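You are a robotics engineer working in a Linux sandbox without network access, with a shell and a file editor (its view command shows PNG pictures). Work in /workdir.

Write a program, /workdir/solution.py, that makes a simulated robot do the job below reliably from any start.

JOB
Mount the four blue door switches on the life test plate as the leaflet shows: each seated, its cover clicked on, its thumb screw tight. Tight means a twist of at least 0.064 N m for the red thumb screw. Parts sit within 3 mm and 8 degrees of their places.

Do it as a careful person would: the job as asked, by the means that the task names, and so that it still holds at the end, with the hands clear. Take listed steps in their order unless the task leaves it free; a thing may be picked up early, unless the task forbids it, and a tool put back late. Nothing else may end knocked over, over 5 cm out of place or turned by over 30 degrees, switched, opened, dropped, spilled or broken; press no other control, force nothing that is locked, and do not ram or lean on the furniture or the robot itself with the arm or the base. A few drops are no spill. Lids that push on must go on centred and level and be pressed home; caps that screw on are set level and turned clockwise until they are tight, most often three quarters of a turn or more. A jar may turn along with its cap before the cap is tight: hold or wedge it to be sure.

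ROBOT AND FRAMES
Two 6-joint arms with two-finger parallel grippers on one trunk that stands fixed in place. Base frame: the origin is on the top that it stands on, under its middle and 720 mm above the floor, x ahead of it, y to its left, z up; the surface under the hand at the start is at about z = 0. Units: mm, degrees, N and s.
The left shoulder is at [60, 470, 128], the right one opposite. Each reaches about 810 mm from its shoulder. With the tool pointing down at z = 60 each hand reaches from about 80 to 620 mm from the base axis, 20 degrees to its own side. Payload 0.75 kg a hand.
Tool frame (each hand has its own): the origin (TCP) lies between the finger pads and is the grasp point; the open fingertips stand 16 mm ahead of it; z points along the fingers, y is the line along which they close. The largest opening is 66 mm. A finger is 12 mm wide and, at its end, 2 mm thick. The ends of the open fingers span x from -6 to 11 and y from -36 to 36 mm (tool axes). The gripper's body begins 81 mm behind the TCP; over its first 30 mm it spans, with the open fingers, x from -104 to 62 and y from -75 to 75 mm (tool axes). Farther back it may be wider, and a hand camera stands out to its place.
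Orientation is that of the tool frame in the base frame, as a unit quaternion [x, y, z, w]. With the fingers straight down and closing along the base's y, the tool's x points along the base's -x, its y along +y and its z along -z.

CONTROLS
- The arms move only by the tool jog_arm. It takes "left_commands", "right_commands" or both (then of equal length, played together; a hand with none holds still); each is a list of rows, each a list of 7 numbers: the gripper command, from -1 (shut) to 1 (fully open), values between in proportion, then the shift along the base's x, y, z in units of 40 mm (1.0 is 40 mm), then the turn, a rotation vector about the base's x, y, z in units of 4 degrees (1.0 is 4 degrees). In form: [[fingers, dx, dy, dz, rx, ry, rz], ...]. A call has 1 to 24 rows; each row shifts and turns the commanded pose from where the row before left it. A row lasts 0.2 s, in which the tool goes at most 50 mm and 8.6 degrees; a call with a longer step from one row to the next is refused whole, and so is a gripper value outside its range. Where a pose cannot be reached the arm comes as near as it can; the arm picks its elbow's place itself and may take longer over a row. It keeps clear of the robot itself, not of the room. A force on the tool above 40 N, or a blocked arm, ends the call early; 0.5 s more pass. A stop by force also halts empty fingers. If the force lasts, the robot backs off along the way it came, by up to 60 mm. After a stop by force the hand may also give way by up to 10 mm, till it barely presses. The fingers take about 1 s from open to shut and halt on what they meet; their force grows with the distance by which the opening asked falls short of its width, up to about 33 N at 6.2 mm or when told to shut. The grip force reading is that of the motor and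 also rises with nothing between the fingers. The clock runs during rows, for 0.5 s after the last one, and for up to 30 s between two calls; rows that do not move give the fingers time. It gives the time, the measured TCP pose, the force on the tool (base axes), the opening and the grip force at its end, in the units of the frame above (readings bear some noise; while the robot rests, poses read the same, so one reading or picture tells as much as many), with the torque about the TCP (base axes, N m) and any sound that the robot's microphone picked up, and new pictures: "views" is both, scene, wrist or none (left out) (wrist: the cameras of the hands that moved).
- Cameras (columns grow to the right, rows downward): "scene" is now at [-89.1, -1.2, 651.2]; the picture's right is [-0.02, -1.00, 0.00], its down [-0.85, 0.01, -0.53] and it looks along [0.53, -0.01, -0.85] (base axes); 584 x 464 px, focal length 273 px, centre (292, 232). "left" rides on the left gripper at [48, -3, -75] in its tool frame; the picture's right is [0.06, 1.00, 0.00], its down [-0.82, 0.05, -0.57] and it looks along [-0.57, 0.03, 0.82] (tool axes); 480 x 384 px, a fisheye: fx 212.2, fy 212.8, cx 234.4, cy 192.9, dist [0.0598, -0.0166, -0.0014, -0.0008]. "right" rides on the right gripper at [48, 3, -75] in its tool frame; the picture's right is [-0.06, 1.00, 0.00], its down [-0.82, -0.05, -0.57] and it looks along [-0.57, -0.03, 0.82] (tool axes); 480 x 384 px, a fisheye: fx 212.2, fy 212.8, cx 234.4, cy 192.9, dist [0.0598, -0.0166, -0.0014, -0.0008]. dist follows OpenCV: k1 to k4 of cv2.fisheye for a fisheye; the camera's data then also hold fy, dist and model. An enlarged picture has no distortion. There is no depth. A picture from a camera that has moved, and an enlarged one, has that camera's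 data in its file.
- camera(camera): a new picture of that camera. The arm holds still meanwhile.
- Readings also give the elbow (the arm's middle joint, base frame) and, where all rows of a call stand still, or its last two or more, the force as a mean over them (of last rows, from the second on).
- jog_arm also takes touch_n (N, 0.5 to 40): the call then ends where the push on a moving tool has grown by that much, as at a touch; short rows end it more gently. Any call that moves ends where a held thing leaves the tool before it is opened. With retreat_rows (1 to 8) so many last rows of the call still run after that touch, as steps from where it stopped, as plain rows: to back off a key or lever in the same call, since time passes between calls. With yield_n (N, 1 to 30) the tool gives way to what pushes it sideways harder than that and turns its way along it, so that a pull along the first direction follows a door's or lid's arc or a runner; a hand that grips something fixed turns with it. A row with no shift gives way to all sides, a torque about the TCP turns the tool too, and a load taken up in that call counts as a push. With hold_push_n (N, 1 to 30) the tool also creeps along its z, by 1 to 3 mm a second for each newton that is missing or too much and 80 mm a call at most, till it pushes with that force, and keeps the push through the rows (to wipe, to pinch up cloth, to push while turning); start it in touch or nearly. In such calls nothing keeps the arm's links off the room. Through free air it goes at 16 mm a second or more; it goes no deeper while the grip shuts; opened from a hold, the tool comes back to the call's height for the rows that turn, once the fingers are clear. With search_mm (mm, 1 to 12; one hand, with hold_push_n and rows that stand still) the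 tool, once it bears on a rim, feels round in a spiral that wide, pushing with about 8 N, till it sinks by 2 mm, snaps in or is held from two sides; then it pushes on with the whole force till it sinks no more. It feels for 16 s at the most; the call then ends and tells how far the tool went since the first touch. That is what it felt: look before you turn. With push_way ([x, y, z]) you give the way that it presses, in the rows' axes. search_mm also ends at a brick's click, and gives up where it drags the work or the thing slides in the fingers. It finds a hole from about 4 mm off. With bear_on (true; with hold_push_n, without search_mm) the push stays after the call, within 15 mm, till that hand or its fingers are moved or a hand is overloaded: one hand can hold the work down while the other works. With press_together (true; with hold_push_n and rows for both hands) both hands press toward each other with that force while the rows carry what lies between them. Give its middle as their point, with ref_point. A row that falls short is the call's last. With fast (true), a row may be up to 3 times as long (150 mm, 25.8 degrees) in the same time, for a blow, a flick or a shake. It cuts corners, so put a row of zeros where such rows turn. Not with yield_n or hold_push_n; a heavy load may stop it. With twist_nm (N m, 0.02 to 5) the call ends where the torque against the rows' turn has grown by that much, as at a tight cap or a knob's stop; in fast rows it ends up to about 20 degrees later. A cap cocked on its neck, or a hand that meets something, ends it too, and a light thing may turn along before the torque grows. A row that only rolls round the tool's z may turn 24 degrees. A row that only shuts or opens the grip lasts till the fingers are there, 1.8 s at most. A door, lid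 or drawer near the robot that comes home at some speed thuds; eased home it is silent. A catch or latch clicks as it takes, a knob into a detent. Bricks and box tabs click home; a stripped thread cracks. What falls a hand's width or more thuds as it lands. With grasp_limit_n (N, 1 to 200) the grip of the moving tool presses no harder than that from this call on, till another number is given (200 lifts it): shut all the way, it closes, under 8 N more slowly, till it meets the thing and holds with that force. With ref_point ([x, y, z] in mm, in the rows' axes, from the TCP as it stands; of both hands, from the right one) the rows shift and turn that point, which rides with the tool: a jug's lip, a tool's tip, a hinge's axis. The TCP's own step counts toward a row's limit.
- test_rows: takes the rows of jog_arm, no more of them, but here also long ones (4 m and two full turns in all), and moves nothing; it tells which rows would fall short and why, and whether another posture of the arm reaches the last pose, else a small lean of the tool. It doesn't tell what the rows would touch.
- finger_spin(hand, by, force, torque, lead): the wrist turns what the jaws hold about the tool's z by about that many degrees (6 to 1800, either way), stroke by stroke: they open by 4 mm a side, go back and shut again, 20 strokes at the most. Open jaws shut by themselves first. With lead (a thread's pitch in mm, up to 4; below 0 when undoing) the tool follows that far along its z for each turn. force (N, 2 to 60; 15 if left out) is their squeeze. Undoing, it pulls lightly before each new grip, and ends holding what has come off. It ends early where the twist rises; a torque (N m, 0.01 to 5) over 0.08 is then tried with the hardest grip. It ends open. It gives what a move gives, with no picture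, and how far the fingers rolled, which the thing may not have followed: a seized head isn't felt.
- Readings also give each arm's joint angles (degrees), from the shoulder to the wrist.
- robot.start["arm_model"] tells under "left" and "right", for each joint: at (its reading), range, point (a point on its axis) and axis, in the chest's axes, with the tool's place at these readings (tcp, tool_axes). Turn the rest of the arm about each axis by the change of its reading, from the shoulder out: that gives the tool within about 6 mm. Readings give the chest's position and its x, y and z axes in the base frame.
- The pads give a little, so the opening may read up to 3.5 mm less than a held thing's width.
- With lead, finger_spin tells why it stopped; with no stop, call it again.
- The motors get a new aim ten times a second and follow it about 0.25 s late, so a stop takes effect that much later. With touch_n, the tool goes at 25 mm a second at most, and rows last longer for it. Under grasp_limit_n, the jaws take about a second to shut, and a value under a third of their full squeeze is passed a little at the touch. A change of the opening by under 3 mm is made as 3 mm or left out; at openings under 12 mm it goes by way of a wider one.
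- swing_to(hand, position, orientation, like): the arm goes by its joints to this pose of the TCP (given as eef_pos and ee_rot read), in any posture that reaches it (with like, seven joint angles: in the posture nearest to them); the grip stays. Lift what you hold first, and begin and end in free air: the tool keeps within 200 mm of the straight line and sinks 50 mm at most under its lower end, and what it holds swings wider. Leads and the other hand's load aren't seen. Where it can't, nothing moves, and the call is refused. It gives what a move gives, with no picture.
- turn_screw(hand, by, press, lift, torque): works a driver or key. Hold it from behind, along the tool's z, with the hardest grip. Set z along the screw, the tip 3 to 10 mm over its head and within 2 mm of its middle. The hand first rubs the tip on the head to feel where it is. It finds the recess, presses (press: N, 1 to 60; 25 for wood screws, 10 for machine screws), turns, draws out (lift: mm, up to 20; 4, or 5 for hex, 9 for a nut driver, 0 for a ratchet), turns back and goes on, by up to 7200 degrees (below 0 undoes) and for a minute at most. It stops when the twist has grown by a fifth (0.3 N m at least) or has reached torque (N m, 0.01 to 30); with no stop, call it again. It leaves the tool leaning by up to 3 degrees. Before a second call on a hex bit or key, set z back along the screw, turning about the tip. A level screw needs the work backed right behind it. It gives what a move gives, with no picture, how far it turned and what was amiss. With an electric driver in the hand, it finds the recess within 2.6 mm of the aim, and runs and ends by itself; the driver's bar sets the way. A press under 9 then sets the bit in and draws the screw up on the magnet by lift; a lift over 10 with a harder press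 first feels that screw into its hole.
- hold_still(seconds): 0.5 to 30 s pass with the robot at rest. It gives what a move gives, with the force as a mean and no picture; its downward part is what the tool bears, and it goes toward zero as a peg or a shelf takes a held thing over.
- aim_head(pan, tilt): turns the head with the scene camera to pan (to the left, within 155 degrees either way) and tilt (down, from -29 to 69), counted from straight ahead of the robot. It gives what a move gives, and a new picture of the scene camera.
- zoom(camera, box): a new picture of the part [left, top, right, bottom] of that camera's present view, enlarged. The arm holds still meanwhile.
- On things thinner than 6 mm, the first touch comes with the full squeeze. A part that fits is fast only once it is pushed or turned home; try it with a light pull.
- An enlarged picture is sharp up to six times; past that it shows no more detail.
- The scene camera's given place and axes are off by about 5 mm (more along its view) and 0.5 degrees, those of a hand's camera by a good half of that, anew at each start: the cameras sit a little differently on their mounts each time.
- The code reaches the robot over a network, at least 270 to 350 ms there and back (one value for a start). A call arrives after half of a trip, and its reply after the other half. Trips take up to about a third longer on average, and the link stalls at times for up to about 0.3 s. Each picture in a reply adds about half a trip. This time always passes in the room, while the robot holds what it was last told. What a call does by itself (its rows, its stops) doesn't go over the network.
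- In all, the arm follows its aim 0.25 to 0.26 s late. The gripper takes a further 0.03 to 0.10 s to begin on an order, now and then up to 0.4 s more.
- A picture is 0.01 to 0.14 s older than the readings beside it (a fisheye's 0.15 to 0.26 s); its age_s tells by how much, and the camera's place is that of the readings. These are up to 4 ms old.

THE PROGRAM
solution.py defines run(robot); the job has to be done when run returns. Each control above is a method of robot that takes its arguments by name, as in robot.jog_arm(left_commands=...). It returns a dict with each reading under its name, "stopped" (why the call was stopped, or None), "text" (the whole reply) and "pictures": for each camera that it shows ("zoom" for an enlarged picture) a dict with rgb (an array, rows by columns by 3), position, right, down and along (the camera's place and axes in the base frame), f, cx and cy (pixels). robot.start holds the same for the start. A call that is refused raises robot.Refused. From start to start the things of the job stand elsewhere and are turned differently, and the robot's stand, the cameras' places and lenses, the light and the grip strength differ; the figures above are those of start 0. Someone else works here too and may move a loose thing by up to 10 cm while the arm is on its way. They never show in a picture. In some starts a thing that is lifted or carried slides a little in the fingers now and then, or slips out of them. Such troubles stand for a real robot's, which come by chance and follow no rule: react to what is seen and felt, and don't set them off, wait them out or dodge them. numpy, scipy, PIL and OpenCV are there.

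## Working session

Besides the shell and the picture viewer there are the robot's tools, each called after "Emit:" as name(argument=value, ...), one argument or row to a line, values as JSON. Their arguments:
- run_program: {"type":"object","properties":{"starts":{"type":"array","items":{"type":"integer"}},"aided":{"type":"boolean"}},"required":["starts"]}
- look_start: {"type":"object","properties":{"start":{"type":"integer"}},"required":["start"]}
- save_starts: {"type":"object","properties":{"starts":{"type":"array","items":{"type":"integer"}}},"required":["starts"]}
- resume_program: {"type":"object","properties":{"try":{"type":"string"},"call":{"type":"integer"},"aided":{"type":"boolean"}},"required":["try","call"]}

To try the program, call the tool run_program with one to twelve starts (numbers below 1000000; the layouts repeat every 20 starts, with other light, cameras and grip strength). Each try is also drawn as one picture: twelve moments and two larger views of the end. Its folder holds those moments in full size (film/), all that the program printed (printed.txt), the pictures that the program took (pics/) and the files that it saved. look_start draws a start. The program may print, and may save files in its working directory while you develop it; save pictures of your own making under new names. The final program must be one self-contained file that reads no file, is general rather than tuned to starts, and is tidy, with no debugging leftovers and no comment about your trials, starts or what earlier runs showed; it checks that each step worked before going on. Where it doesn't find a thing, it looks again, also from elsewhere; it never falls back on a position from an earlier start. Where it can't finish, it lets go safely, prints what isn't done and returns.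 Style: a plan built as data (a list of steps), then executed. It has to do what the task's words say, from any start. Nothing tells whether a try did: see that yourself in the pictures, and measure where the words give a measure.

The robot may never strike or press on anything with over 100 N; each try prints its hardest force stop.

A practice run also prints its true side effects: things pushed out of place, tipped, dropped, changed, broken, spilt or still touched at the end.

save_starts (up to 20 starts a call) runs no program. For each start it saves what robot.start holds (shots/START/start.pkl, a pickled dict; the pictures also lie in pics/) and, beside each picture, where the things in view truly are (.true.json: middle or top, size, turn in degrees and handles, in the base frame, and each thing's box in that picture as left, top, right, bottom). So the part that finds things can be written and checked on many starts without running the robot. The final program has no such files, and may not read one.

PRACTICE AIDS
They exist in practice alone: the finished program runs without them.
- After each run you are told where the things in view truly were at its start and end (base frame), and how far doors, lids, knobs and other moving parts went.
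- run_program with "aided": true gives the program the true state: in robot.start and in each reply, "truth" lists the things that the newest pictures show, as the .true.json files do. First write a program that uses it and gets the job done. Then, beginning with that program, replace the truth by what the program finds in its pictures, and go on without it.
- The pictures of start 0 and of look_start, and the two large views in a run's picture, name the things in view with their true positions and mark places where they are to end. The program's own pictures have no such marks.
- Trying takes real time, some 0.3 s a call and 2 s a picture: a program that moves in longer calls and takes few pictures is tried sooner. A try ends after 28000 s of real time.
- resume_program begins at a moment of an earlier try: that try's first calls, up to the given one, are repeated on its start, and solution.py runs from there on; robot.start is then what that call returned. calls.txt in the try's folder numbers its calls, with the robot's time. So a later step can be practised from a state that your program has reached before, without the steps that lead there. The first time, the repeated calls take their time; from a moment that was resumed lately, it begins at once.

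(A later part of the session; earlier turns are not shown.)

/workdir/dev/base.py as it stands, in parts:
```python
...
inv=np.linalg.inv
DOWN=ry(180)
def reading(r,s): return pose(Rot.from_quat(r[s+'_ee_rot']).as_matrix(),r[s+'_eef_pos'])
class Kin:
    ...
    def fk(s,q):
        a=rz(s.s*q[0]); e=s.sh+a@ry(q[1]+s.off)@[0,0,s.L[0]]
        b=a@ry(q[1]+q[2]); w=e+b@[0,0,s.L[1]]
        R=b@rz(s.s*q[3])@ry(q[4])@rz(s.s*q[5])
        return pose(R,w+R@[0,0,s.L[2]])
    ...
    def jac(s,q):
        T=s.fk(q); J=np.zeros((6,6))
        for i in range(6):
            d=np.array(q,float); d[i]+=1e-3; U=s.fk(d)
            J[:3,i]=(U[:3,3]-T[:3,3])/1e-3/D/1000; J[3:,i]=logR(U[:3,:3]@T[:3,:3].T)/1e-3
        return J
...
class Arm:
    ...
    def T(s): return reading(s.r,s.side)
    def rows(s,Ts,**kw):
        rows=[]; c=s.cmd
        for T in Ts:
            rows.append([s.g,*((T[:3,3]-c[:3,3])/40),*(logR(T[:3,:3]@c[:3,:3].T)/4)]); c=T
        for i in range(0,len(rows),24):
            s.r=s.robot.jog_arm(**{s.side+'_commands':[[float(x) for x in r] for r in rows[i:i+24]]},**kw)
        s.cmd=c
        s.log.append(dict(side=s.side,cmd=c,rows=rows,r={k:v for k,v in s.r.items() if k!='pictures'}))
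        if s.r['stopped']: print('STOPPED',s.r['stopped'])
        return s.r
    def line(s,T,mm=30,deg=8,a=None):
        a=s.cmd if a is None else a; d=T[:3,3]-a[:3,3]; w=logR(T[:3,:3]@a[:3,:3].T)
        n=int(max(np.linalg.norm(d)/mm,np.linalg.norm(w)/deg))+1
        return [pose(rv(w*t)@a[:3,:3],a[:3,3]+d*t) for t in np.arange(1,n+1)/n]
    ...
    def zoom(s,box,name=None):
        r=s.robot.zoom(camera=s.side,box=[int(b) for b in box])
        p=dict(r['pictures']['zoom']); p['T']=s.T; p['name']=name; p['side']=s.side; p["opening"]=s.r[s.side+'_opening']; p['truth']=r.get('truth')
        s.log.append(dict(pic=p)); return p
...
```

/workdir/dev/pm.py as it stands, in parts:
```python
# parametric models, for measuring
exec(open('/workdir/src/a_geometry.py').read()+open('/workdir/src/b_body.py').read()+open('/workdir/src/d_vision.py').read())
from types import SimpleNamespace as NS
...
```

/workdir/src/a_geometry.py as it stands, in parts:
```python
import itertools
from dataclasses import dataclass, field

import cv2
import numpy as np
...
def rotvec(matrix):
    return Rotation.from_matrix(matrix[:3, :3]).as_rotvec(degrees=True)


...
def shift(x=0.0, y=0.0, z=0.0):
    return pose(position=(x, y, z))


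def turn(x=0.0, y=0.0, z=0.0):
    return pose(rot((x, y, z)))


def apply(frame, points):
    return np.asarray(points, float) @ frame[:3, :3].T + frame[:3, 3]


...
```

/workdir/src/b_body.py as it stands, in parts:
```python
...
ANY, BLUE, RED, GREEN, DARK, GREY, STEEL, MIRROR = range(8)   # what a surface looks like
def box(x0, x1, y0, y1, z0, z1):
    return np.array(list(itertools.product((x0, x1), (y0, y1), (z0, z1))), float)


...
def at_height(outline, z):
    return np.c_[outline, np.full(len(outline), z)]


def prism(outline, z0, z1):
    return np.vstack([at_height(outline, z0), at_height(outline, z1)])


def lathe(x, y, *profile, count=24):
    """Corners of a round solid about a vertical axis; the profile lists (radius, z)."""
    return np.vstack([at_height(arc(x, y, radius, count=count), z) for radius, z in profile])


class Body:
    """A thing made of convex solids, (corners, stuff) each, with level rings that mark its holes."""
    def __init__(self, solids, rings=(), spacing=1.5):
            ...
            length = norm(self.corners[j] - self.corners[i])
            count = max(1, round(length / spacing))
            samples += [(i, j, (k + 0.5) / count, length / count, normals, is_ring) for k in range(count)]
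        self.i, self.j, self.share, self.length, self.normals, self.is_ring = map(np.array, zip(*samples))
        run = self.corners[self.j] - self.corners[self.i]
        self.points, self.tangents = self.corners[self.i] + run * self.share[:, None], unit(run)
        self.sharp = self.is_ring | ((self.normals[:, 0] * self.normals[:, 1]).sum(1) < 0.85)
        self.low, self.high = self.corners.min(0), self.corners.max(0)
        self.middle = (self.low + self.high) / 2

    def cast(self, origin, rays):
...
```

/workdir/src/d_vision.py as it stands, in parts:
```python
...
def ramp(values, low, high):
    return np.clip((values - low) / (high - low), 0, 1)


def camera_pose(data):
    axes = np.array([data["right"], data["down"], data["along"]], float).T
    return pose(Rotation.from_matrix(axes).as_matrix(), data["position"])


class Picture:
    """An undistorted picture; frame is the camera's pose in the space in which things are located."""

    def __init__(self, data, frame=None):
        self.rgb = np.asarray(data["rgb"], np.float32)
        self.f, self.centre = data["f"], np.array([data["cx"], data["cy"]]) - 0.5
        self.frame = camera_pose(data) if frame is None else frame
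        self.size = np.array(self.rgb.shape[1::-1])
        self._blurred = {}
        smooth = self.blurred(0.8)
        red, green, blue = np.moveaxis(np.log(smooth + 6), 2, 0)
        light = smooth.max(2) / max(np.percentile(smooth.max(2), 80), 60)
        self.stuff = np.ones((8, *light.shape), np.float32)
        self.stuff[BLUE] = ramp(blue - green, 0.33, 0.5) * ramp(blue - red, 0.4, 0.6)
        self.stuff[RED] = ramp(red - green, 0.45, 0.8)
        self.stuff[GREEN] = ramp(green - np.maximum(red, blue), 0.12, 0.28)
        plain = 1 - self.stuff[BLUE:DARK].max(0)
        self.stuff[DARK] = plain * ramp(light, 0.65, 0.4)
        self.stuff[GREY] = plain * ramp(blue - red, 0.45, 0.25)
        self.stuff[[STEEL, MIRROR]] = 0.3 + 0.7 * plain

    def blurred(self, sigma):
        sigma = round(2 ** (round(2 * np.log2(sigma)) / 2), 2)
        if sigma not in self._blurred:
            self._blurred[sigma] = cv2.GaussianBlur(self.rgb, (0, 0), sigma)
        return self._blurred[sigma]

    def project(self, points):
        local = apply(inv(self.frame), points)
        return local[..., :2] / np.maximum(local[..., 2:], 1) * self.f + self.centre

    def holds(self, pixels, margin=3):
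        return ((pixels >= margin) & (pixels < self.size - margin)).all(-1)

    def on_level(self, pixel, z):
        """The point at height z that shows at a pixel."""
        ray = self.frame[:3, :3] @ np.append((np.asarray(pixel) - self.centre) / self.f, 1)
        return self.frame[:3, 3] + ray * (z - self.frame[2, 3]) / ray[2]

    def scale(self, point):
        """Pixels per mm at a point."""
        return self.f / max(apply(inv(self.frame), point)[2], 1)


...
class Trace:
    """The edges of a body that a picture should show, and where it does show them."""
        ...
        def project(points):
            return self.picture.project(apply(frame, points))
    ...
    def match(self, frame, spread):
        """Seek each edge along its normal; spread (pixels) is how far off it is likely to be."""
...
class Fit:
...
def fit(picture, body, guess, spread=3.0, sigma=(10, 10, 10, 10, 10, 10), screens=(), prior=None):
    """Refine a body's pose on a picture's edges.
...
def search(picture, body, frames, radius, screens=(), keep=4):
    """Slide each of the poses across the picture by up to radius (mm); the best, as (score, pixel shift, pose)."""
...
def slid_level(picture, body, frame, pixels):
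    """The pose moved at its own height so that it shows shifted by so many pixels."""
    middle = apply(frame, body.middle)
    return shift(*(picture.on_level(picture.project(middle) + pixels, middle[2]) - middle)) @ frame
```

View /workdir/pics/a.png

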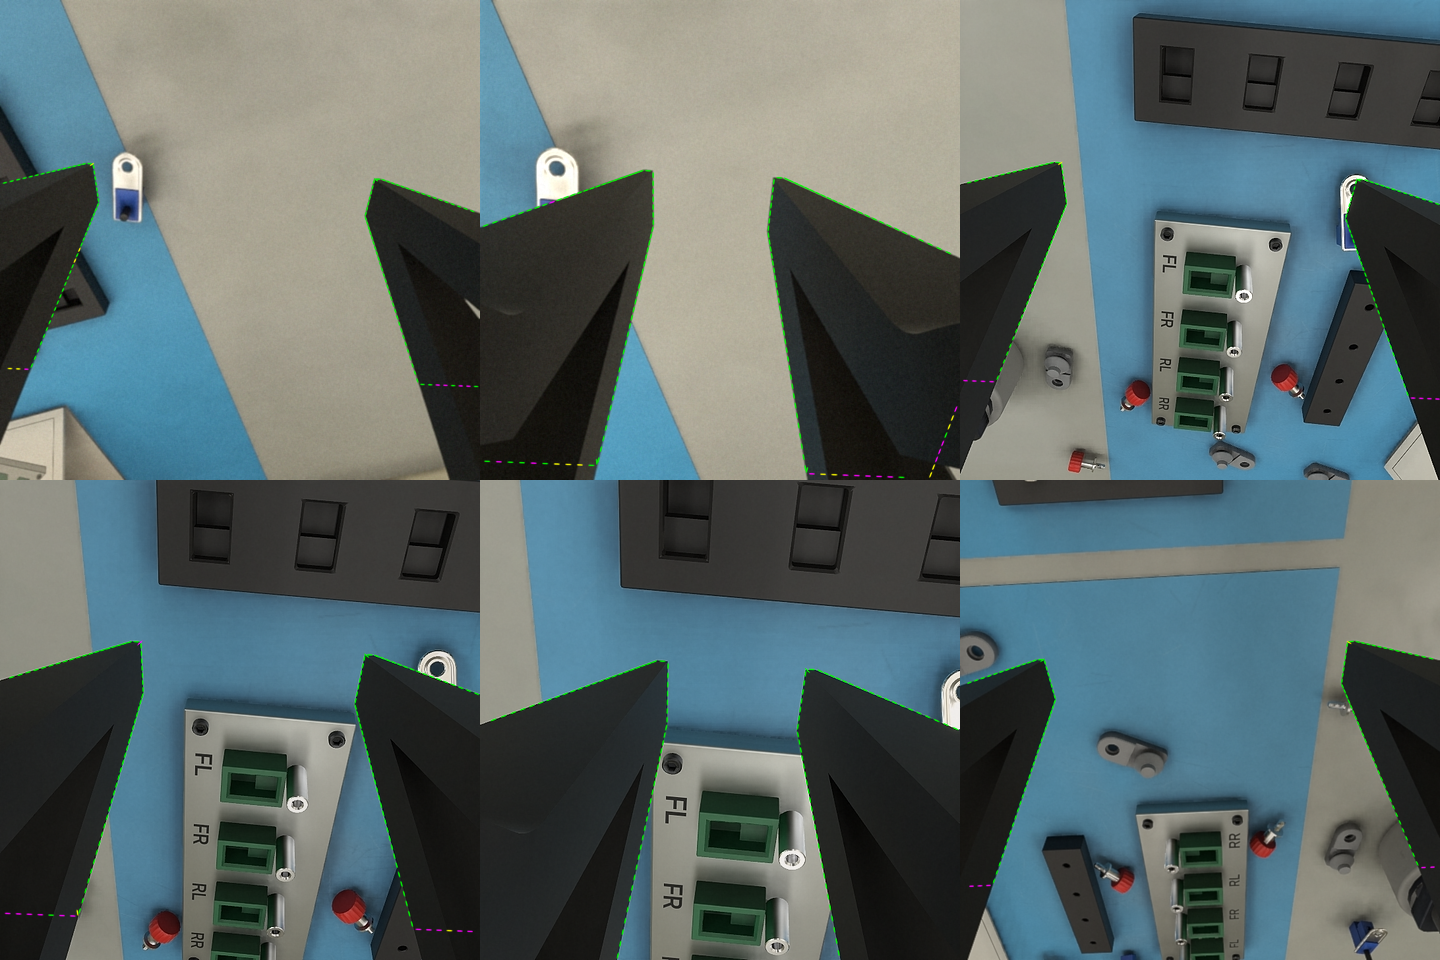

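```bash
cd /workdir; cat > src/c_models.py <<'E'


# ---------------------------------------------------------------- the things of the job
# A switch, a cover and a station have their origin under the plunger and x toward the screw hole.
# A screw has its origin at the tip and z toward the head. Fixtures have theirs on the bench.

HOLE = 27.5                         # from the plunger to the screw hole
STATIONS = (78, 26, -26, -78)       # along the plate's y
HOLDER_HOLES = (60, 20, -20, -60)   # along the holder's y
HOLDER_TOP = 16


def make_switch():
    tab = np.vstack([[[-8.45, -8.5], [-8.45, 8.5]], arc(27.3, 0, 8.5, -90, 180, 11)])
    return Body([(box(-7, 5.35, -6.35, 6.35, 0, 25.1), BLUE),
                 (box(5.35, 8.7, -6.35, 6.35, 9.2, 25.1), BLUE),
                 (box(8.7, 16.4, -6.35, 6.35, 6.8, 25.1), BLUE),
                 (prism(tab, 25.1, 26.4), MIRROR),
                 (box(-7.25, 13.7, -7.15, 7.15, 26.4, 28), BLUE),
                 (lathe(0, 0, (2.7, 28), (2.7, 39.3), count=16), DARK)],
                [at_height(arc(HOLE, 0, 3.75, count=14), 26.4)])


def make_cover():
    rear = np.vstack([arc(-6.4, 6.5, 4.5, 90, 90, 6), arc(-6.4, -6.5, 4.5, 180, 90, 6), [[14, -11], [14, 11]]])
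    front = np.vstack([[[14, -11], [14, 11]], arc(27.25, 0, 11, -90, 180, 13)])
    return Body([(prism(rear, 0, 5.45), GREY),
                 (prism(front, 0, 7.1), GREY),
                 (lathe(0, 0, (9.3, 5.45), (10.7, 9.4), (5.2, 14.7)), GREY),
                 (lathe(0, 0, (5, 14.7), (5, 18.5), count=20), GREY)],
                [at_height(arc(27.4, 0, 5, count=18), 7.1)])


def make_screw():
    return Body([(lathe(0, 0, (1.8, 0), (1.8, 10.65), count=12), STEEL),
                 (lathe(0, 0, (7.1, 10.65), (7.1, 12.35)), STEEL),
                 (lathe(0, 0, (4.55, 12.35), (4.55, 24.9), count=16), STEEL),
                 (lathe(0, 0, (9.2, 24.9), (10.05, 25.7), (10.05, 36.2), (9.2, 37), count=32), RED)])


def make_plate():
    solids, rings = [(box(-33.6, 53, -111.2, 111.2, 0, 11.7), STEEL)], []
    solids += [(lathe(x, y, (4.1, 11.7), (4.1, 15.9), count=12), DARK) for x in (-25.1, 44.8) for y in (-103, 103)]
    for y in STATIONS:
        loops = [at_height([[x0, y - w], [x1, y - w], [x1, y + w], [x0, y + w]], z) for x0, x1, w, z in (
            (-11.7, 20.75, 11.9, 11.7), (-11.7, 20.75, 11.9, 27.8), (-8.8, 18.6, 8.65, 27.8),
            (-7.3, 17.1, 7.15, 26.3), (-7.3, 17.1, 7.15, 11.7))]
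        solids += [(np.vstack([loop[[k, (k + 1) % 4]] for loop in loops]), GREEN) for k in range(4)]
        solids += [(box(5.9, 17.1, y - 7.15, y + 7.15, 11.7, 19.7), GREEN),
                   (lathe(HOLE, y, (5.15, 11.7), (5.15, 38.2), count=16), MIRROR)]
        rings.append(at_height(arc(HOLE, y, 3.25, count=12), 38.2))
    return Body(solids, rings, spacing=2)


def make_fingers(opening):
    """The ends of both fingers, in the tool frame."""
    wedge = np.vstack([box(-0.3, 9.8, 0, 1.6, 16, 16), box(-14.8, 17.1, 3.95, 20.5, -24, -24)])[::2] + [0, opening / 2, 0]
    return Body([(wedge * [1, side, 1], DARK) for side in (1, -1)])


SWITCH, COVER, SCREW, PLATE = make_switch(), make_cover(), make_screw(), make_plate()
HOLDER = Body([(box(-16, 16, -80, 80, 0, HOLDER_TOP), DARK)],
              [at_height(arc(0, y, 3.1, count=12), HOLDER_TOP) for y in HOLDER_HOLES])
CARRIER = Body([(box(-88, 88, -25, 25, 0, 16), DARK)], spacing=3)
E
cat > src/e_arm.py <<'E'


# ---------------------------------------------------------------- the arms

UPPER_ARM, FOREARM, HAND, ELBOW_BEND = 305.94, 300.0, 199.7, 11.31
JOINT_LOW = np.array([-30, -60, 22, -120, 14, -168])     # the range that the plans keep to
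JOINT_HIGH = np.array([75.3, 66, 160, 120, 121, 168])
FRICTION = np.array([0.3, 0.65, 0.55, 0.2, 0.2, 0.35])   # how far a joint trails its aim, degrees
SAG = np.array([-0.2, -0.3, -0.85, 0.4, 0.35, -0.25])    # where it comes to rest when it does not trail
DOWN = turn(y=180)


class Trouble(Exception):
    """A step did not work out; the scene has to be looked at anew."""


class Linkage:
    """Kinematics of one arm."""

    def __init__(self, side):
        self.sign = 1 if side == "right" else -1
        self.shoulder = np.array([60.0, -470 * self.sign, 128])

    def links(self, joints):
        """The frames at the shoulder, the elbow, the wrist and the tool."""
        a, b, c, d, e, f = joints
        shoulder = shift(*self.shoulder) @ turn(z=self.sign * a)
        elbow = shoulder @ turn(y=b + ELBOW_BEND) @ shift(z=UPPER_ARM) @ turn(y=c - ELBOW_BEND)
        wrist = elbow @ shift(z=FOREARM) @ turn(z=self.sign * d) @ turn(y=e)
        return shoulder, elbow, wrist, wrist @ turn(z=self.sign * f) @ shift(z=HAND)

    def tool(self, joints):
        return self.links(joints)[3]

    def solve(self, tools):
        """Joint angles for a tool pose, or for an array of them."""
        x, y, z = np.moveaxis(tools[..., :3, 3] - HAND * tools[..., :3, 2] - self.shoulder, -1, 0)
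        heading, out = np.arctan2(y, x), np.hypot(x, y)
        bend = np.arccos(np.clip((out ** 2 + z ** 2 - UPPER_ARM ** 2 - FOREARM ** 2) / (2 * UPPER_ARM * FOREARM), -1, 1))
        lean = np.arctan2(out, z) - np.arctan2(FOREARM * np.sin(bend), UPPER_ARM + FOREARM * np.cos(bend))
        forearm = Rotation.from_euler("ZY", np.stack([heading, lean + bend], -1)).as_matrix()
        rest = np.swapaxes(forearm, -1, -2) @ tools[..., :3, :3]
        angles = [self.sign * heading, lean, bend, self.sign * np.arctan2(rest[..., 1, 2], rest[..., 0, 2]),
                  np.arccos(np.clip(rest[..., 2, 2], -1, 1)), self.sign * np.arctan2(rest[..., 2, 1], -rest[..., 2, 0])]
        return np.degrees(np.stack(angles, -1)) + [0, -ELBOW_BEND, ELBOW_BEND, 0, 0, 0]

    def jacobian(self, joints, point):
        """Shift of a point that rides with the tool (mm) and turn of the tool (degrees), per degree of each joint."""
        shoulder, elbow, wrist, _ = self.links(joints)
        hinges = ((shoulder, 2, self.sign), (shoulder, 1, 1), (elbow, 1, 1), (elbow, 2, self.sign), (wrist, 1, 1), (wrist, 2, self.sign))
        axes = np.array([sign * frame[:3, axis] for frame, axis, sign in hinges])
        levers = np.array([point - frame[:3, 3] for frame, _, _ in hinges])
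        return np.c_[np.radians(np.cross(axes, levers)), axes].T


class Arm:
    """One arm, moved by its joints. Poses are true ones: the readings corrected by what the hand camera has shown."""

    def __init__(self, robot, side):
        self.robot, self.side, self.linkage = robot, side, Linkage(side)
        self.offsets = np.zeros(6)
        self.take(robot.start)
        self.aim, self.grip = self.read, 1.0
        self.stated_mount = inv(self.linkage.tool(self.read)) @ camera_pose(robot.start["pictures"][side])
        self.mount = self.stated_mount
        self.lag = np.c_[SAG, FRICTION]
        self.doubt = np.tile(np.diag([0.3 ** 2, 0.15 ** 2]), (6, 1, 1))

    def take(self, reply):
        self.reply = reply
        rotation = Rotation.from_quat(reply[self.side + "_ee_rot"]).as_matrix()
        self.read = self.linkage.solve(pose(rotation, reply[self.side + "_eef_pos"]))
        self.opening = reply[self.side + "_opening"]

    @property
    def joints(self):
        return self.read + self.offsets

    @property
    def pose(self):
        return self.linkage.tool(self.joints)

    def between(self, start, end, mm=36.0, degrees=7.5):
        """Joint angles at even steps from start to end, each short enough for a row."""
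        count = 1
        while True:
            steps = [start + (end - start) * k / count for k in range(count + 1)]
            tools = [self.linkage.tool(step) for step in steps]
            excess = max(np.max(np.array(gap(a, b)) / (mm, degrees)) for a, b in zip(tools, tools[1:]))
            if excess <= 1 and np.abs(end - start).max() < 1.5 * degrees * count:
                return steps[1:]
            count = max(count + 1, int(count * excess))

    def rows(self, aims):
        tools = [self.linkage.tool(aim) for aim in [self.aim, *aims]]
        return [[self.grip, *((b[:3, 3] - a[:3, 3]) / 40).tolist(), *(rotvec(b[:3, :3] @ a[:3, :3].T) / 4).tolist()]
                for a, b in zip(tools, tools[1:])]

    def play(self, aims, **options):
        """Send the motors through these aims, a row each."""
        for first in range(0, len(aims), 24):
            batch = aims[first:first + 24]
            self.take(self.robot.jog_arm(**{self.side + "_commands": self.rows(batch)}, **options))
            self.aim = batch[-1]
            if self.reply["stopped"] or "out of reach" in self.reply["text"]:
                self.aim = self.read + SAG
                raise Trouble(f"the {self.side} arm was held up ({self.reply['stopped'] or 'out of reach'})")

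    def move(self, *goals, mm=36.0, degrees=7.5, learn=True):
        """Go through tool poses, allowing for the joints' sag and friction."""
        aims, start, before = [self.aim], self.read, self.read
        for goal in goals:
            wanted = self.linkage.solve(goal) - self.offsets
            way = np.clip((wanted - start) / 0.06, -1, 1)
            aims += self.between(aims[-1], wanted + self.lag[:, 0] + way * self.lag[:, 1], mm, degrees)
            start = wanted
        self.play(aims[1:])
        if learn:
            self.learn_lag(way, np.abs(self.read - before))

    def learn_lag(self, way, travelled):
        for k in np.flatnonzero(np.abs(way) == 1):
            self.doubt[k] += np.diag([0.06 ** 2 + (0.02 * min(travelled[k], 15)) ** 2, 0.02 ** 2])
            row = np.array([1, way[k]])
            gain = self.doubt[k] @ row / (row @ self.doubt[k] @ row + 0.07 ** 2)
            self.lag[k] += gain * np.clip(self.aim[k] - self.read[k] - row @ self.lag[k], -1, 1)
            self.doubt[k] -= np.outer(gain, row @ self.doubt[k])
        self.lag[:, 1] = np.clip(self.lag[:, 1], 0.05, 1.1)

    def set_opening(self, opening, **options):
        self.grip = float(np.clip(opening / 33 - 1, -1, 1))
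        self.play([self.aim], **options)

    def look(self, points, least=30):
        """An enlarged picture of the hand camera that takes in these points."""
        lens = self.robot.start["pictures"][self.side]
        local = apply(inv(self.pose @ self.mount), points)
        local[:, 2] = np.maximum(local[:, 2], 0.4 * norm(local, axis=1))
        matrix = np.array([[lens["f"], 0, lens["cx"]], [0, lens["fy"], lens["cy"]], [0, 0, 1]])
        pixels = cv2.fisheye.distortPoints((local[:, :2] / local[:, 2:])[None], matrix, np.array(lens["dist"], float))[0]
        half = np.clip(np.ptp(pixels, axis=0).max() / 2, least, 130)
        middle = np.clip((pixels.min(0) + pixels.max(0)) / 2, half + 20, np.array(lens["rgb"].shape[1::-1]) - half - 20)
        data = self.robot.zoom(camera=self.side, box=np.r_[middle - half, middle + half].round().astype(int).tolist())["pictures"]["zoom"]
        self.read = self.linkage.solve(camera_pose(data) @ inv(self.stated_mount))
        return Picture(data, self.pose @ self.mount)
E
cat > dev/core.py <<'E'
import glob as _g
for _f in sorted(_g.glob('/workdir/src/[a-y]_*.py')): exec(compile(open(_f).read(),_f,'exec'))
import pickle,sys,time
np.set_printoptions(precision=2,suppress=True,linewidth=200)
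class Logged:
    """records every call"""
    def __init__(s,robot): s._r=robot; s.log=[]; s.start=robot.start; s.Refused=robot.Refused; s.tag=None
    def __getattr__(s,name):
        def call(**kw):
            r=getattr(s._r,name)(**kw); s.log.append(dict(call=name,kw=kw,tag=s.tag,r={k:v for k,v in r.items() if k!='pictures'},pic={k:{a:b for a,b in v.items() if a!='rgb'} for k,v in r.get('pictures',{}).items()})); return r
        return call
    def save(s,**extra): pickle.dump(dict(log=s.log,start={k:v for k,v in s.start.items() if k!='pictures'},**extra),open('log.pkl','wb'))
def draw(pic,body,frame,screens=(),zoom=1,img=None):
    im=cv2.resize(np.clip(pic.rgb,0,255).astype(np.uint8)[...,::-1],None,fx=zoom,fy=zoom,interpolation=cv2.INTER_CUBIC) if img is None else img
    t=Trace(pic,body,frame,screens)
    if len(t.index)<2: return im
    t.match(frame,1.5*t.tolerance)
    for p,g,o,s,l in zip(t.pixels,t.tangent,t.offset,t.strength,t.body.length[t.index]):
        c=(0,255,0) if abs(o)<t.tolerance and s>.25 else (0,255,255) if s>.25 and abs(o)<2*t.tolerance else (255,0,255)
        h=g*min(l*t.scale*.25,2.5)
        a=((p-h+.5)*zoom-.5)*16; b=((p+h+.5)*zoom-.5)*16
        cv2.line(im,tuple(a.astype(int)),tuple(b.astype(int)),c,1,cv2.LINE_AA,4)
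    return im
def loadpic(path):
    import json
    d=json.load(open(path[:-4]+'.json')); d['rgb']=cv2.imread(path)[...,::-1]; return d
E
cat runs/002_start0/pics/006_zoom.json; echo; cat runs/002_start0/pics/000_scene.json; echo; cat runs/008_start0/pics/007_zoom.json; cat runs/002_start0/solution.py; python3 - <<'E'
import sys; sys.path.insert(0,'/workdir/dev')
from core import *
import base as B
for s in ('left','right'):
    L=Linkage(s); q=np.array([30,10,90,20,70,-40.]); T=L.tool(q); print(np.abs(T-B.Kin(s).fk(q)).max(),L.solve(T),L.solve(np.array([T,T])).shape, np.abs(L.jacobian(q,T[:3,3])[3:]-B.Kin(s).jac(q)[3:]).max(), np.abs(L.jacobian(q,T[:3,3])[:3]-B.Kin(s).jac(q)[:3]*17.453).max())
for n in range(20):
    st=pickle.load(open(f'shots/{n}/start.pkl','rb')); print(n,st['left_eef_pos'],st['right_eef_pos'],st['head pan, tilt'],st['pictures']['scene']['f'],st['pictures']['left']['f'])
print({k:v for k,v in st['pictures']['left'].items() if k!='rgb'})
E
```

```text
{"position": [-89.1, -1.2, 651.2], "right": [-0.017, -0.9999, 0.0], "down": [-0.8461, 0.0144, -0.5328], "along": [0.5327, -0.0091, -0.8462], "f": 1596.0, "cx": 408.8, "cy": 272.9, "age_s": 0.031}
{"position": [-89.1, -1.2, 651.2], "right": [-0.017, -0.9999, 0.0], "down": [-0.8461, 0.0144, -0.5328], "along": [0.5327, -0.0091, -0.8462], "f": 273.3, "cx": 292.0, "cy": 232.0, "age_s": 0.029}
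{"position": [353.2, 380.7, 147.2], "right": [0.9457, -0.3248, -0.0126], "down": [-0.257, -0.7708, 0.5829], "along": [-0.1991, -0.548, -0.8124], "f": 733.3, "cx": 237.5, "cy": 445.7, "age_s": 0.181}def run(robot):
    robot.zoom(camera="scene", box=[205,55,375,185])
    robot.zoom(camera="scene", box=[215,70,295,130])
    robot.zoom(camera="scene", box=[285,65,370,130])
    robot.zoom(camera="scene", box=[220,120,300,182])
    robot.zoom(camera="scene", box=[285,115,370,182])
    robot.zoom(camera="scene", box=[222,190,322,260])
    robot.zoom(camera="scene", box=[150,180,250,260])
    robot.zoom(camera="scene", box=[150,240,250,320])
    robot.zoom(camera="scene", box=[240,230,350,310])
    robot.zoom(camera="scene", box=[290,175,390,255])
1.7053025658242404e-13 [ 30.  10.  90.  20.  70. -40.] (2, 6) 1.5925483154433095e-11 0.00014512780984876628
1.7053025658242404e-13 [ 30.  10.  90.  20.  70. -40.] (2, 6) 1.5925483154433095e-11 0.00014512780984876628
0 [322.1, 334.8, 287.3] [394.5, -469.7, 202.2] [-1.0, 57.8] 273.3 212.2
1 [338.1, 101.0, 220.9] [313.7, -161.8, 222.1] [0.7, 58.7] 230.9 212.2
2 [323.1, 142.5, 257.5] [340.7, -88.6, 246.3] [7.1, 60.8] 249.9 212.2
3 [271.8, 319.4, 334.1] [394.9, -469.4, 202.6] [-2.6, 49.5] 227.1 212.2
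4 [370.0, 244.4, 222.4] [348.6, -44.4, 219.4] [8.9, 64.7] 240.4 212.2
5 [322.9, 377.1, 261.8] [286.2, 5.6, 219.2] [3.7, 63.5] 268.8 212.2
6 [266.8, 233.4, 320.6] [284.0, -46.9, 271.0] [11.2, 60.4] 221.9 212.2
7 [332.2, 254.2, 256.7] [345.9, -59.9, 220.3] [16.8, 55.6] 265.8 212.2
8 [319.1, 271.3, 291.5] [349.2, -41.8, 220.3] [11.4, 63.0] 296.8 212.2
9 [319.0, 152.3, 248.1] [326.4, -131.0, 221.0] [12.7, 66.8] 275.4 212.2
10 [300.6, 187.0, 278.5] [347.2, -55.7, 220.5] [11.9, 59.0] 280.2 212.2
11 [254.6, 374.9, 336.0] [394.7, -469.4, 202.1] [17.5, 63.0] 253.3 212.2
12 [302.5, 290.5, 301.6] [287.6, -12.1, 219.7] [28.1, 53.6] 230.0 212.2
13 [376.7, 367.8, 292.7] [287.5, 4.8, 219.4] [11.0, 66.0] 280.3 212.2
14 [383.1, 451.8, 268.5] [286.4, -16.9, 219.5] [2.0, 54.4] 245.0 212.2
15 [337.1, 103.4, 220.7] [314.5, -161.2, 276.7] [17.2, 64.0] 235.0 212.2
16 [290.9, 302.3, 333.1] [394.8, -470.6, 202.4] [26.9, 58.8] 300.0 212.2
17 [277.3, 314.3, 324.2] [286.5, 5.1, 219.7] [10.0, 53.7] 268.5 212.2
18 [302.8, 289.7, 304.0] [287.0, -16.1, 219.7] [11.3, 60.4] 283.6 212.2
19 [346.1, 234.5, 222.6] [286.5, -23.5, 220.1] [12.6, 62.3] 228.1 212.2
{'position': array([300.1, 230.9, 299.4]), 'right': array([-0.06,  1.  ,  0.01]), 'down': array([0.82, 0.04, 0.57]), 'along': array([ 0.56,  0.04, -0.82]), 'f': 212.2, 'cx': 234.4, 'cy': 192.9, 'fy': 212.8, 'dist': array([ 0.06, -0.02, -0.  , -0.  ]), 'model': 'fisheye', 'age_s': 0.242}
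```

```bash
cd /workdir; cat > src/f_survey.py <<'E'


# ---------------------------------------------------------------- finding things on the bench

BENCH = box(-10, 560, -340, 480, 0, 40)     # where the things of the job may lie
LEVEL = (30, 30, 0.05, 0.05, 0.05, 20)      # how freely a thing that stands on the bench is fitted


def bench_picture(robot, head, focal=1200.0):
    """One sharp picture of the whole bench, put together from enlarged ones; head is a plain picture."""
    whole = Picture(head)
    corners = np.clip(whole.project(BENCH), 0, whole.size - 1)
    low, high = corners.min(0), corners.max(0)
    factor = focal / whole.f
    tile = (whole.size / factor).astype(int)
    counts = np.ceil((high - low) / (tile - 2)).astype(int)
    centre = (whole.centre - low) * factor
    canvas = np.zeros((*((high - low) * factor).astype(int)[::-1], 3), np.uint8)
    for corner in itertools.product(*(np.linspace(a, b - size, n) for a, b, size, n in zip(low, high, tile, counts))):
        corner = np.clip(np.round(corner), 0, whole.size - tile).astype(int)
        data = robot.zoom(camera="scene", box=np.r_[corner, corner + tile].tolist())["pictures"]["zoom"]
        ratio = focal / data["f"]
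        warp = np.c_[np.eye(2) * ratio, centre - (np.array([data["cx"], data["cy"]]) - 0.5) * ratio]
        cv2.warpAffine(np.asarray(data["rgb"], np.uint8), warp, canvas.shape[1::-1], canvas, borderMode=cv2.BORDER_TRANSPARENT)
    return {**data, "rgb": canvas, "f": focal, "cx": centre[0] + 0.5, "cy": centre[1] + 0.5}


def patches(picture, mask, z, least, most):
    """Places at height z of the mask's patches whose area (square mm) lies between least and most."""
    _, _, stats, middles = cv2.connectedComponentsWithStats(mask.astype(np.uint8))
    places = [picture.on_level(middle, z) for middle in middles[1:]]
    return [place for place, area in zip(places, stats[1:, cv2.CC_STAT_AREA]) if least < area / picture.scale(place) ** 2 < most]


def find_plate(picture):
    """The plate shows as four green sockets in a row."""
    greens = patches(picture, cv2.morphologyEx((picture.stuff[GREEN] > 0.4).astype(np.uint8), cv2.MORPH_CLOSE, np.ones((5, 5))), 22, 150, 1800)
    fits = [Fit(np.eye(4))]
    for a, b in itertools.permutations(greens, 2):
        inner = [min(norm(a + (b - a) * share - other) for other in greens) for share in (1 / 3, 2 / 3)]
        if abs(norm(a - b) - (STATIONS[0] - STATIONS[-1])) < 14 and max(inner) < 10:
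            guess = shift(*(a + b)[:2] / 2) @ turn(z=np.degrees(np.arctan2(*(a - b)[1::-1])) - 90) @ shift(x=-4.5)
            _, pixels, _ = search(picture, PLATE, [guess], 12)[0]
            fits.append(fit(picture, PLATE, slid_level(picture, PLATE, guess, pixels), sigma=(30, 30, 8, 0.3, 0.3, 20)))
    return max(fits, key=lambda found: found.quality)
E
cat > solution.py <<'E'
import sys; sys.path.insert(0,'/workdir/dev')
from core import *
def run(robot):
    robot=Logged(robot); out={}
    try: go(robot,out)
    finally: robot.save(**out)
def rest(A):
    return A.linkage.solve(shift(250,A.linkage.shoulder[1],220)@DOWN)
def park(A):
    q=rest(A); mid=q.copy(); mid[0]=A.joints[0]
    A.move(A.linkage.tool(mid),A.linkage.tool(q))
def go(robot,out):
    L,R=Arm(robot,'left'),Arm(robot,'right'); rng=np.random.default_rng(1)
    for A in (L,R): park(A)
    head=robot.aim_head(pan=0,tilt=62)['pictures']['scene']
    d=bench_picture(robot,head); out['bench']=d; out['head']=head
    f=find_plate(Picture(d)); out['plate']=f.frame; print('plate',f.frame[:3,3],rotvec(f.frame),round(f.quality,2)); F=f.frame
    out['fingers']=[]; out['views']=[]
    for A in (L,R):
        A.play([A.aim]*2)
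        P=A.look(box(-5,15,-48,48,-15,25)@A.pose[:3,:3].T+A.pose[:3,3]); out['fingers'].append((A.side,A.opening,A.read,A.mount,dict(rgb=P.rgb.astype(np.uint8),f=P.f,cx=P.centre[0]+.5,cy=P.centre[1]+.5)))
        n=0
        while n<7:
            tgt=apply(F,[10,rng.uniform(-70,70) if A is L else rng.uniform(-80,0),25])
            Rm=turn(z=rng.uniform(-180,180))@DOWN@turn(y=rng.uniform(-30,35))@turn(x=rng.uniform(-15,15))
            T=shift(*tgt)@Rm@shift(z=-rng.uniform(70,100)); V=T.copy(); V[2,3]=140; q=A.linkage.solve(np.array([T,V]))
            if (q<JOINT_LOW).any() or (q>JOINT_HIGH).any() or apply(T,[-104,0,-100])[0]>F[0,3]+180 or T[2,3]<80: continue
            U=A.pose; U[2,3]=max(U[2,3],140)
            if n and (A.linkage.solve(U)>JOINT_HIGH+2).any(): U=A.pose
            A.move(U,V,T)
            P=A.look(apply(A.pose,box(-30,70,-60,60,50,50)),least=80); n+=1
            out['views'].append((A.side,A.read,A.mount,dict(rgb=P.rgb.astype(np.uint8),f=P.f,cx=P.centre[0]+.5,cy=P.centre[1]+.5)))
        A.move(V); park(A)
E
python3 - <<'E'
import sys; sys.path.insert(0,'/workdir/dev')
from core import *
d=loadpic('/workdir/runs/002_start0/pics/006_zoom.png'); P=Picture(d); t=time.time(); f=find_plate(P); print(f.frame,f.quality,time.time()-t)
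E
```

```text
[[  1.    -0.01  -0.01 304.69]
 [  0.01   1.     0.01  50.17]
 [  0.01  -0.01   1.     2.35]
 [  0.     0.     0.     1.  ]] 0.7770478804364858 0.707890510559082
```

Emit:
run_program(
  starts=[0],
)

```text
start 0: the program ran to its end; ended at 123 s after 50 calls; force stops 0; side effects: none; picture: runs/012_start0/film.png
truly, at the start (base frame, mm): blue door switch middle [144.0, 188.0, 8.0], turned -172.0 degrees; blue door switch middle [338.0, 334.0, 14.0], turned 157.0 degrees; blue door switch middle [440.0, 180.0, 8.0], turned -134.0 degrees; blue door switch middle [181.0, 288.0, 8.0], turned 122.0 degrees; grey switch cover middle [349.0, -103.0, 8.0], turned -22.0 degrees; red thumb screw middle [464.0, -62.0, 10.0], turned 23.0 degrees; grey switch cover middle [199.0, -109.0, 8.0], turned 41.0 degrees; red thumb screw middle [313.0, -226.0, 10.0], turned -30.0 degrees; grey switch cover middle [422.0, -143.0, 8.0], turned -11.0 degrees; red thumb screw middle [141.0, 76.0, 10.0], turned -107.0 degrees; grey switch cover middle [276.0, -162.0, 8.0], turned -32.0 degrees; red thumb screw middle [209.0, 10.0, 10.0], turned 51.0 degrees; black rubber boot middle [388.0, -570.0, 11.0], turned -90.0 degrees; leaflet middle [587.0, -470.0, 133.0], turned -90.0 degrees; coil spring middle [373.0, -319.0, 23.0], turned -90.0 degrees; brown switch housing middle [290.0, -568.0, 18.0], turned -78.0 degrees
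truly, at the end (base frame, mm): blue door switch middle [144.0, 188.0, 8.0], turned -172.0 degrees; blue door switch middle [338.0, 334.0, 14.0], turned 157.0 degrees; blue door switch middle [440.0, 180.0, 8.0], turned -134.0 degrees; blue door switch middle [181.0, 288.0, 8.0], turned 122.0 degrees; grey switch cover middle [349.0, -103.0, 8.0], turned -22.0 degrees; red thumb screw middle [464.0, -62.0, 10.0], turned 23.0 degrees; grey switch cover middle [199.0, -109.0, 8.0], turned 41.0 degrees; red thumb screw middle [313.0, -226.0, 10.0], turned -30.0 degrees; grey switch cover middle [422.0, -143.0, 8.0], turned -11.0 degrees; red thumb screw middle [141.0, 76.0, 10.0], turned -107.0 degrees; grey switch cover middle [276.0, -162.0, 8.0], turned -32.0 degrees; red thumb screw middle [209.0, 10.0, 10.0], turned 51.0 degrees; brown switch housing middle [290.0, -568.0, 18.0], turned -78.0 degrees; steel switch plate middle [314.0, -305.0, 21.0], turned -180.0 degrees; switch plunger middle [182.0, 286.0, 32.0], slid to 0.0 (shut 0.0, open 8.0); black rubber boot middle [388.0, -570.0, 11.0], turned -90.0 degrees
truly, parts that move: switch plunger slides from 0 (shut) to 8 (open) mm: 0 at the start, 0 to 0 on the way, 0 at the end; boot tip slides from 0 (shut) to 4 (open) mm: 0 at the start, 0 to 0 on the way, 0 at the end
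plate [304.53  50.78   2.66] [-0.27 -0.7   0.43] 0.68
```

```bash
cd /workdir; cat runs/012_start0/calls.txt | head -24 | tr '\n' ';'; python3 - <<'E'
import sys; sys.path.insert(0,'/workdir/dev')
from core import *
o=pickle.load(open('runs/012_start0/log.pkl','rb')); cv2.imwrite('pics/a.png',o['bench']['rgb'][...,::-1]); print(o['bench']['rgb'].shape)
E
```

```text
1 2.4 s jog_arm;2 4.5 s jog_arm;3 5.9 s aim_head;4 6.6 s zoom;5 7.2 s zoom;6 7.8 s zoom;7 8.3 s zoom;8 8.8 s zoom;9 9.5 s zoom;10 16.7 s jog_arm;11 17.1 s zoom;12 22.2 s jog_arm;13 22.6 s zoom;14 28.7 s jog_arm;15 29.0 s zoom;16 32.7 s jog_arm;17 33.1 s zoom;18 37.4 s jog_arm;19 37.8 s zoom;20 43.6 s jog_arm;21 43.9 s zoom;22 46.7 s jog_arm;23 47.1 s zoom;24 53.1 s jog_arm;(870, 1712, 3)
```

View /workdir/pics/a.png

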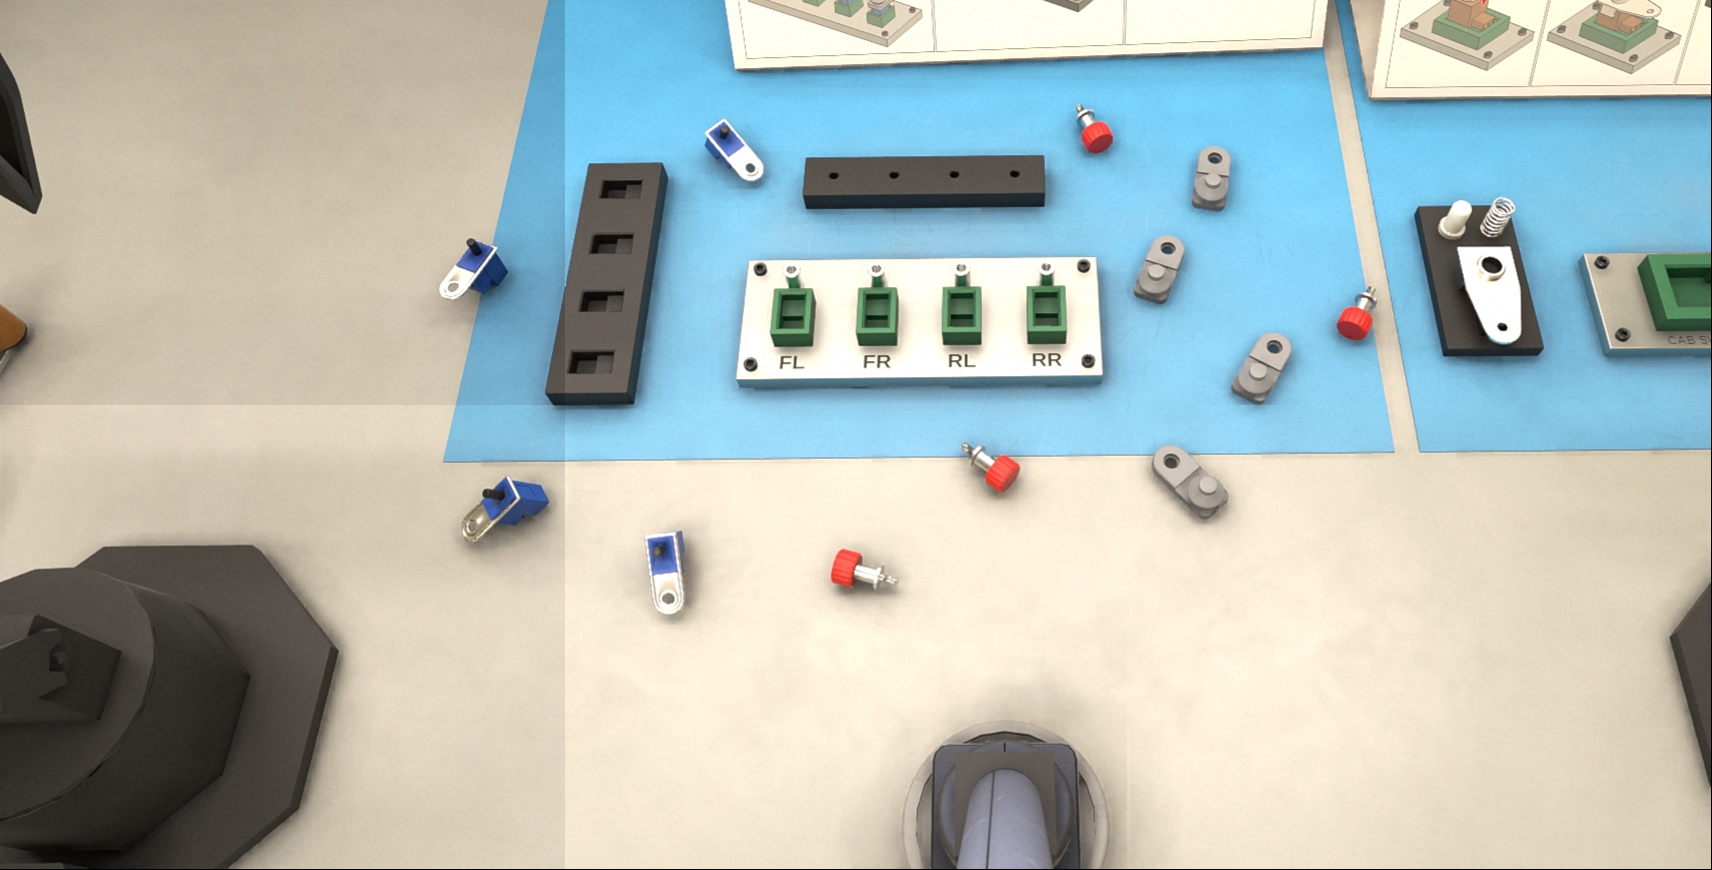

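```bash
cd /workdir; python3 - <<'E'
s=open('src/d_vision.py').read()
a=s.index('class Picture:'); b=s.index('    def blurred(self')
s=s[:a]+'''class Picture:
    """An undistorted picture; frame is the camera's pose in the space in which things are located."""

    def __init__(self, rgb, f, centre, frame, bright=None):
        self.rgb, self.f, self.centre, self.frame = np.asarray(rgb, np.uint8), f, centre, frame
        self.size = np.array(self.rgb.shape[1::-1])
        self.bright = bright or max(np.percentile(self.rgb[::4, ::4].max(2), 80), 60)
        self._blurred = {}

    @classmethod
    def of(cls, data, frame=None):
        return cls(data["rgb"], data["f"], np.array([data["cx"], data["cy"]]) - 0.5, camera_pose(data) if frame is None else frame)

    def around(self, points, margin):
        """The part of the picture that shows these points, with a margin in mm."""
        pixels, margin = self.project(points), margin * self.scale(np.mean(points, 0))
        low = np.clip(pixels.min(0) - margin, 0, self.size - 24).astype(int)
        high = np.clip(pixels.max(0) + margin, low + 24, self.size).astype(int)
        return Picture(self.rgb[low[1]:high[1], low[0]:high[0]], self.f, self.centre - low, self.frame, self.bright)

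    def halved(self):
        rgb = cv2.resize(self.rgb, None, fx=0.5, fy=0.5, interpolation=cv2.INTER_AREA)
        return Picture(rgb, self.f / 2, (self.centre - 0.5) / 2, self.frame, self.bright)

    @cached_property
    def stuff(self):
        """How much each pixel looks like each kind of stuff."""
        smooth = self.blurred(0.8)
        red, green, blue = np.moveaxis(np.log(smooth + 6), 2, 0)
        stuff = np.ones((8, *red.shape), np.float32)
        stuff[BLUE] = ramp(blue - green, 0.33, 0.5) * ramp(blue - red, 0.4, 0.6)
        stuff[RED] = ramp(red - green, 0.45, 0.8)
        stuff[GREEN] = ramp(green - np.maximum(red, blue), 0.08, 0.24)
        plain = 1 - stuff[BLUE:DARK].max(0)
        stuff[DARK] = plain * ramp(smooth.max(2) / self.bright, 0.65, 0.4)
        stuff[GREY] = plain * ramp(blue - red, 0.45, 0.25)
        stuff[[STEEL, MIRROR]] = 0.3 + 0.7 * plain
        return stuff

'''+s[b:]
s=s.replace("cv2.GaussianBlur(self.rgb, (0, 0), sigma)","cv2.GaussianBlur(self.rgb.astype(np.float32), (0, 0), sigma)")
open('src/d_vision.py','w').write(s)
s=open('src/a_geometry.py').read()
s=s.replace("from dataclasses import dataclass, field\n","from dataclasses import dataclass, field\nfrom functools import cached_property\n")
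open('src/a_geometry.py','w').write(s)
s=open('src/e_arm.py').read()
s=s.replace("return Picture(data, self.pose @ self.mount)","return Picture.of(data, self.pose @ self.mount)")
open('src/e_arm.py','w').write(s)
s=open('src/f_survey.py').read()
a=s.index('def bench_picture'); b=s.index('def patches')
s=s[:a]+'''def bench_picture(robot, focal=1200.0):
    """One sharp picture of the whole bench, put together from enlarged ones that are exposed alike."""
    whole = Picture.of(robot.camera(camera="scene")["pictures"]["scene"])
    corners = np.clip(whole.project(BENCH), 0, whole.size - 1).round()
    low, high = corners.min(0), corners.max(0)
    factor = focal / whole.f
    tile = (whole.size / factor).astype(int)
    counts = np.ceil((high - low) / (tile - 2)).astype(int)
    centre = (whole.centre - low) * factor
    canvas = np.zeros((*((high - low - 2) * factor).astype(int)[::-1], 3), np.uint8)
    for corner in itertools.product(*(np.linspace(a, b - size, n) for a, b, size, n in zip(low, high, tile, counts))):
        left, top = np.clip(np.round(corner), 0, whole.size - tile).astype(int).tolist()
        right, bottom = left + int(tile[0]), top + int(tile[1])
        part = Picture.of(robot.zoom(camera="scene", box=[left, top, right, bottom])["pictures"]["zoom"])
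        small = cv2.resize(part.rgb, (right - left, bottom - top), interpolation=cv2.INTER_AREA)
        gain = np.median((whole.rgb[top:bottom, left:right] + 1.0) / (small + 1.0), axis=(0, 1)).astype(np.float32)
        warp = np.c_[np.eye(2) * focal / part.f, centre - part.centre * focal / part.f]
        cv2.warpAffine(np.clip(part.rgb * gain, 0, 255).astype(np.uint8), warp, canvas.shape[1::-1], canvas,
                       borderMode=cv2.BORDER_TRANSPARENT)
    return Picture(canvas, focal, centre, part.frame)


'''+s[b:]
a=s.index('def find_plate')
s=s[:a]+'''def locate(picture, body, guesses, radius, sigma=LEVEL, keep=3, screens=()):
    """The best fit of a body that lies within radius of one of the guessed poses, at that pose's height."""
    view = picture.around(np.vstack([apply(guess, body.bounds) for guess in guesses]), radius + 8)
    fits = [fit(view, body, slid_level(view, body, guess, pixels), sigma=sigma, screens=screens)
            for _, pixels, guess in search(view, body, guesses, radius, screens, keep)]
    return max(fits, key=lambda found: found.quality, default=Fit(guesses[0]))


def find_plate(picture):
    """The plate shows as four green sockets in a row."""
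    small = picture.halved()
    greens = patches(small, cv2.morphologyEx((small.stuff[GREEN] > 0.5).astype(np.uint8), cv2.MORPH_CLOSE, np.ones((3, 3))), 22, 150, 1800)
    fits = [Fit(np.eye(4))]
    for a, b in itertools.permutations(greens, 2):
        inner = [min(norm(a + (b - a) * share - other) for other in greens) for share in (1 / 3, 2 / 3)]
        if abs(norm(a - b) - (STATIONS[0] - STATIONS[-1])) < 14 and max(inner) < 10:
            guess = shift(*(a + b)[:2] / 2) @ turn(z=np.degrees(np.arctan2(*(a - b)[1::-1])) - 90) @ shift(x=-4.5)
            fits.append(locate(picture, PLATE, [guess], 12, sigma=(30, 30, 8, 0.3, 0.3, 20)))
    return max(fits, key=lambda found: found.quality)
'''
open('src/f_survey.py','w').write(s)
s=open('src/b_body.py').read()
s=s.replace("        self.middle = (self.low + self.high) / 2\n","        self.middle, self.bounds = (self.low + self.high) / 2, box(*np.c_[self.low, self.high].ravel())\n")
open('src/b_body.py','w').write(s)
s=open('solution.py').read()
s=s.replace("""    head=robot.aim_head(pan=0,tilt=62)['pictures']['scene']
    d=bench_picture(robot,head); out['bench']=d; out['head']=head
    f=find_plate(Picture(d));""","""    robot.aim_head(pan=0,tilt=62)
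    P=bench_picture(robot); out['bench']=pk(P)
    f=find_plate(P);""").replace("dict(rgb=P.rgb.astype(np.uint8),f=P.f,cx=P.centre[0]+.5,cy=P.centre[1]+.5)","pk(P)")
open('solution.py','w').write(s)
open('dev/core.py','a').write("def pk(P): return (P.rgb,P.f,P.centre,P.frame)\n")
E
python3 - <<'E'
import sys; sys.path.insert(0,'/workdir/dev')
from core import *
o=pickle.load(open('/workdir/runs/012_start0/log.pkl','rb')); P=Picture.of(o['bench']); t=time.time(); f=find_plate(P); print(f.frame[:3,3],f.quality,time.time()-t)
E
```

```text
[304.53  50.78   2.65] 0.6859005169068606 1.4379830360412598
```

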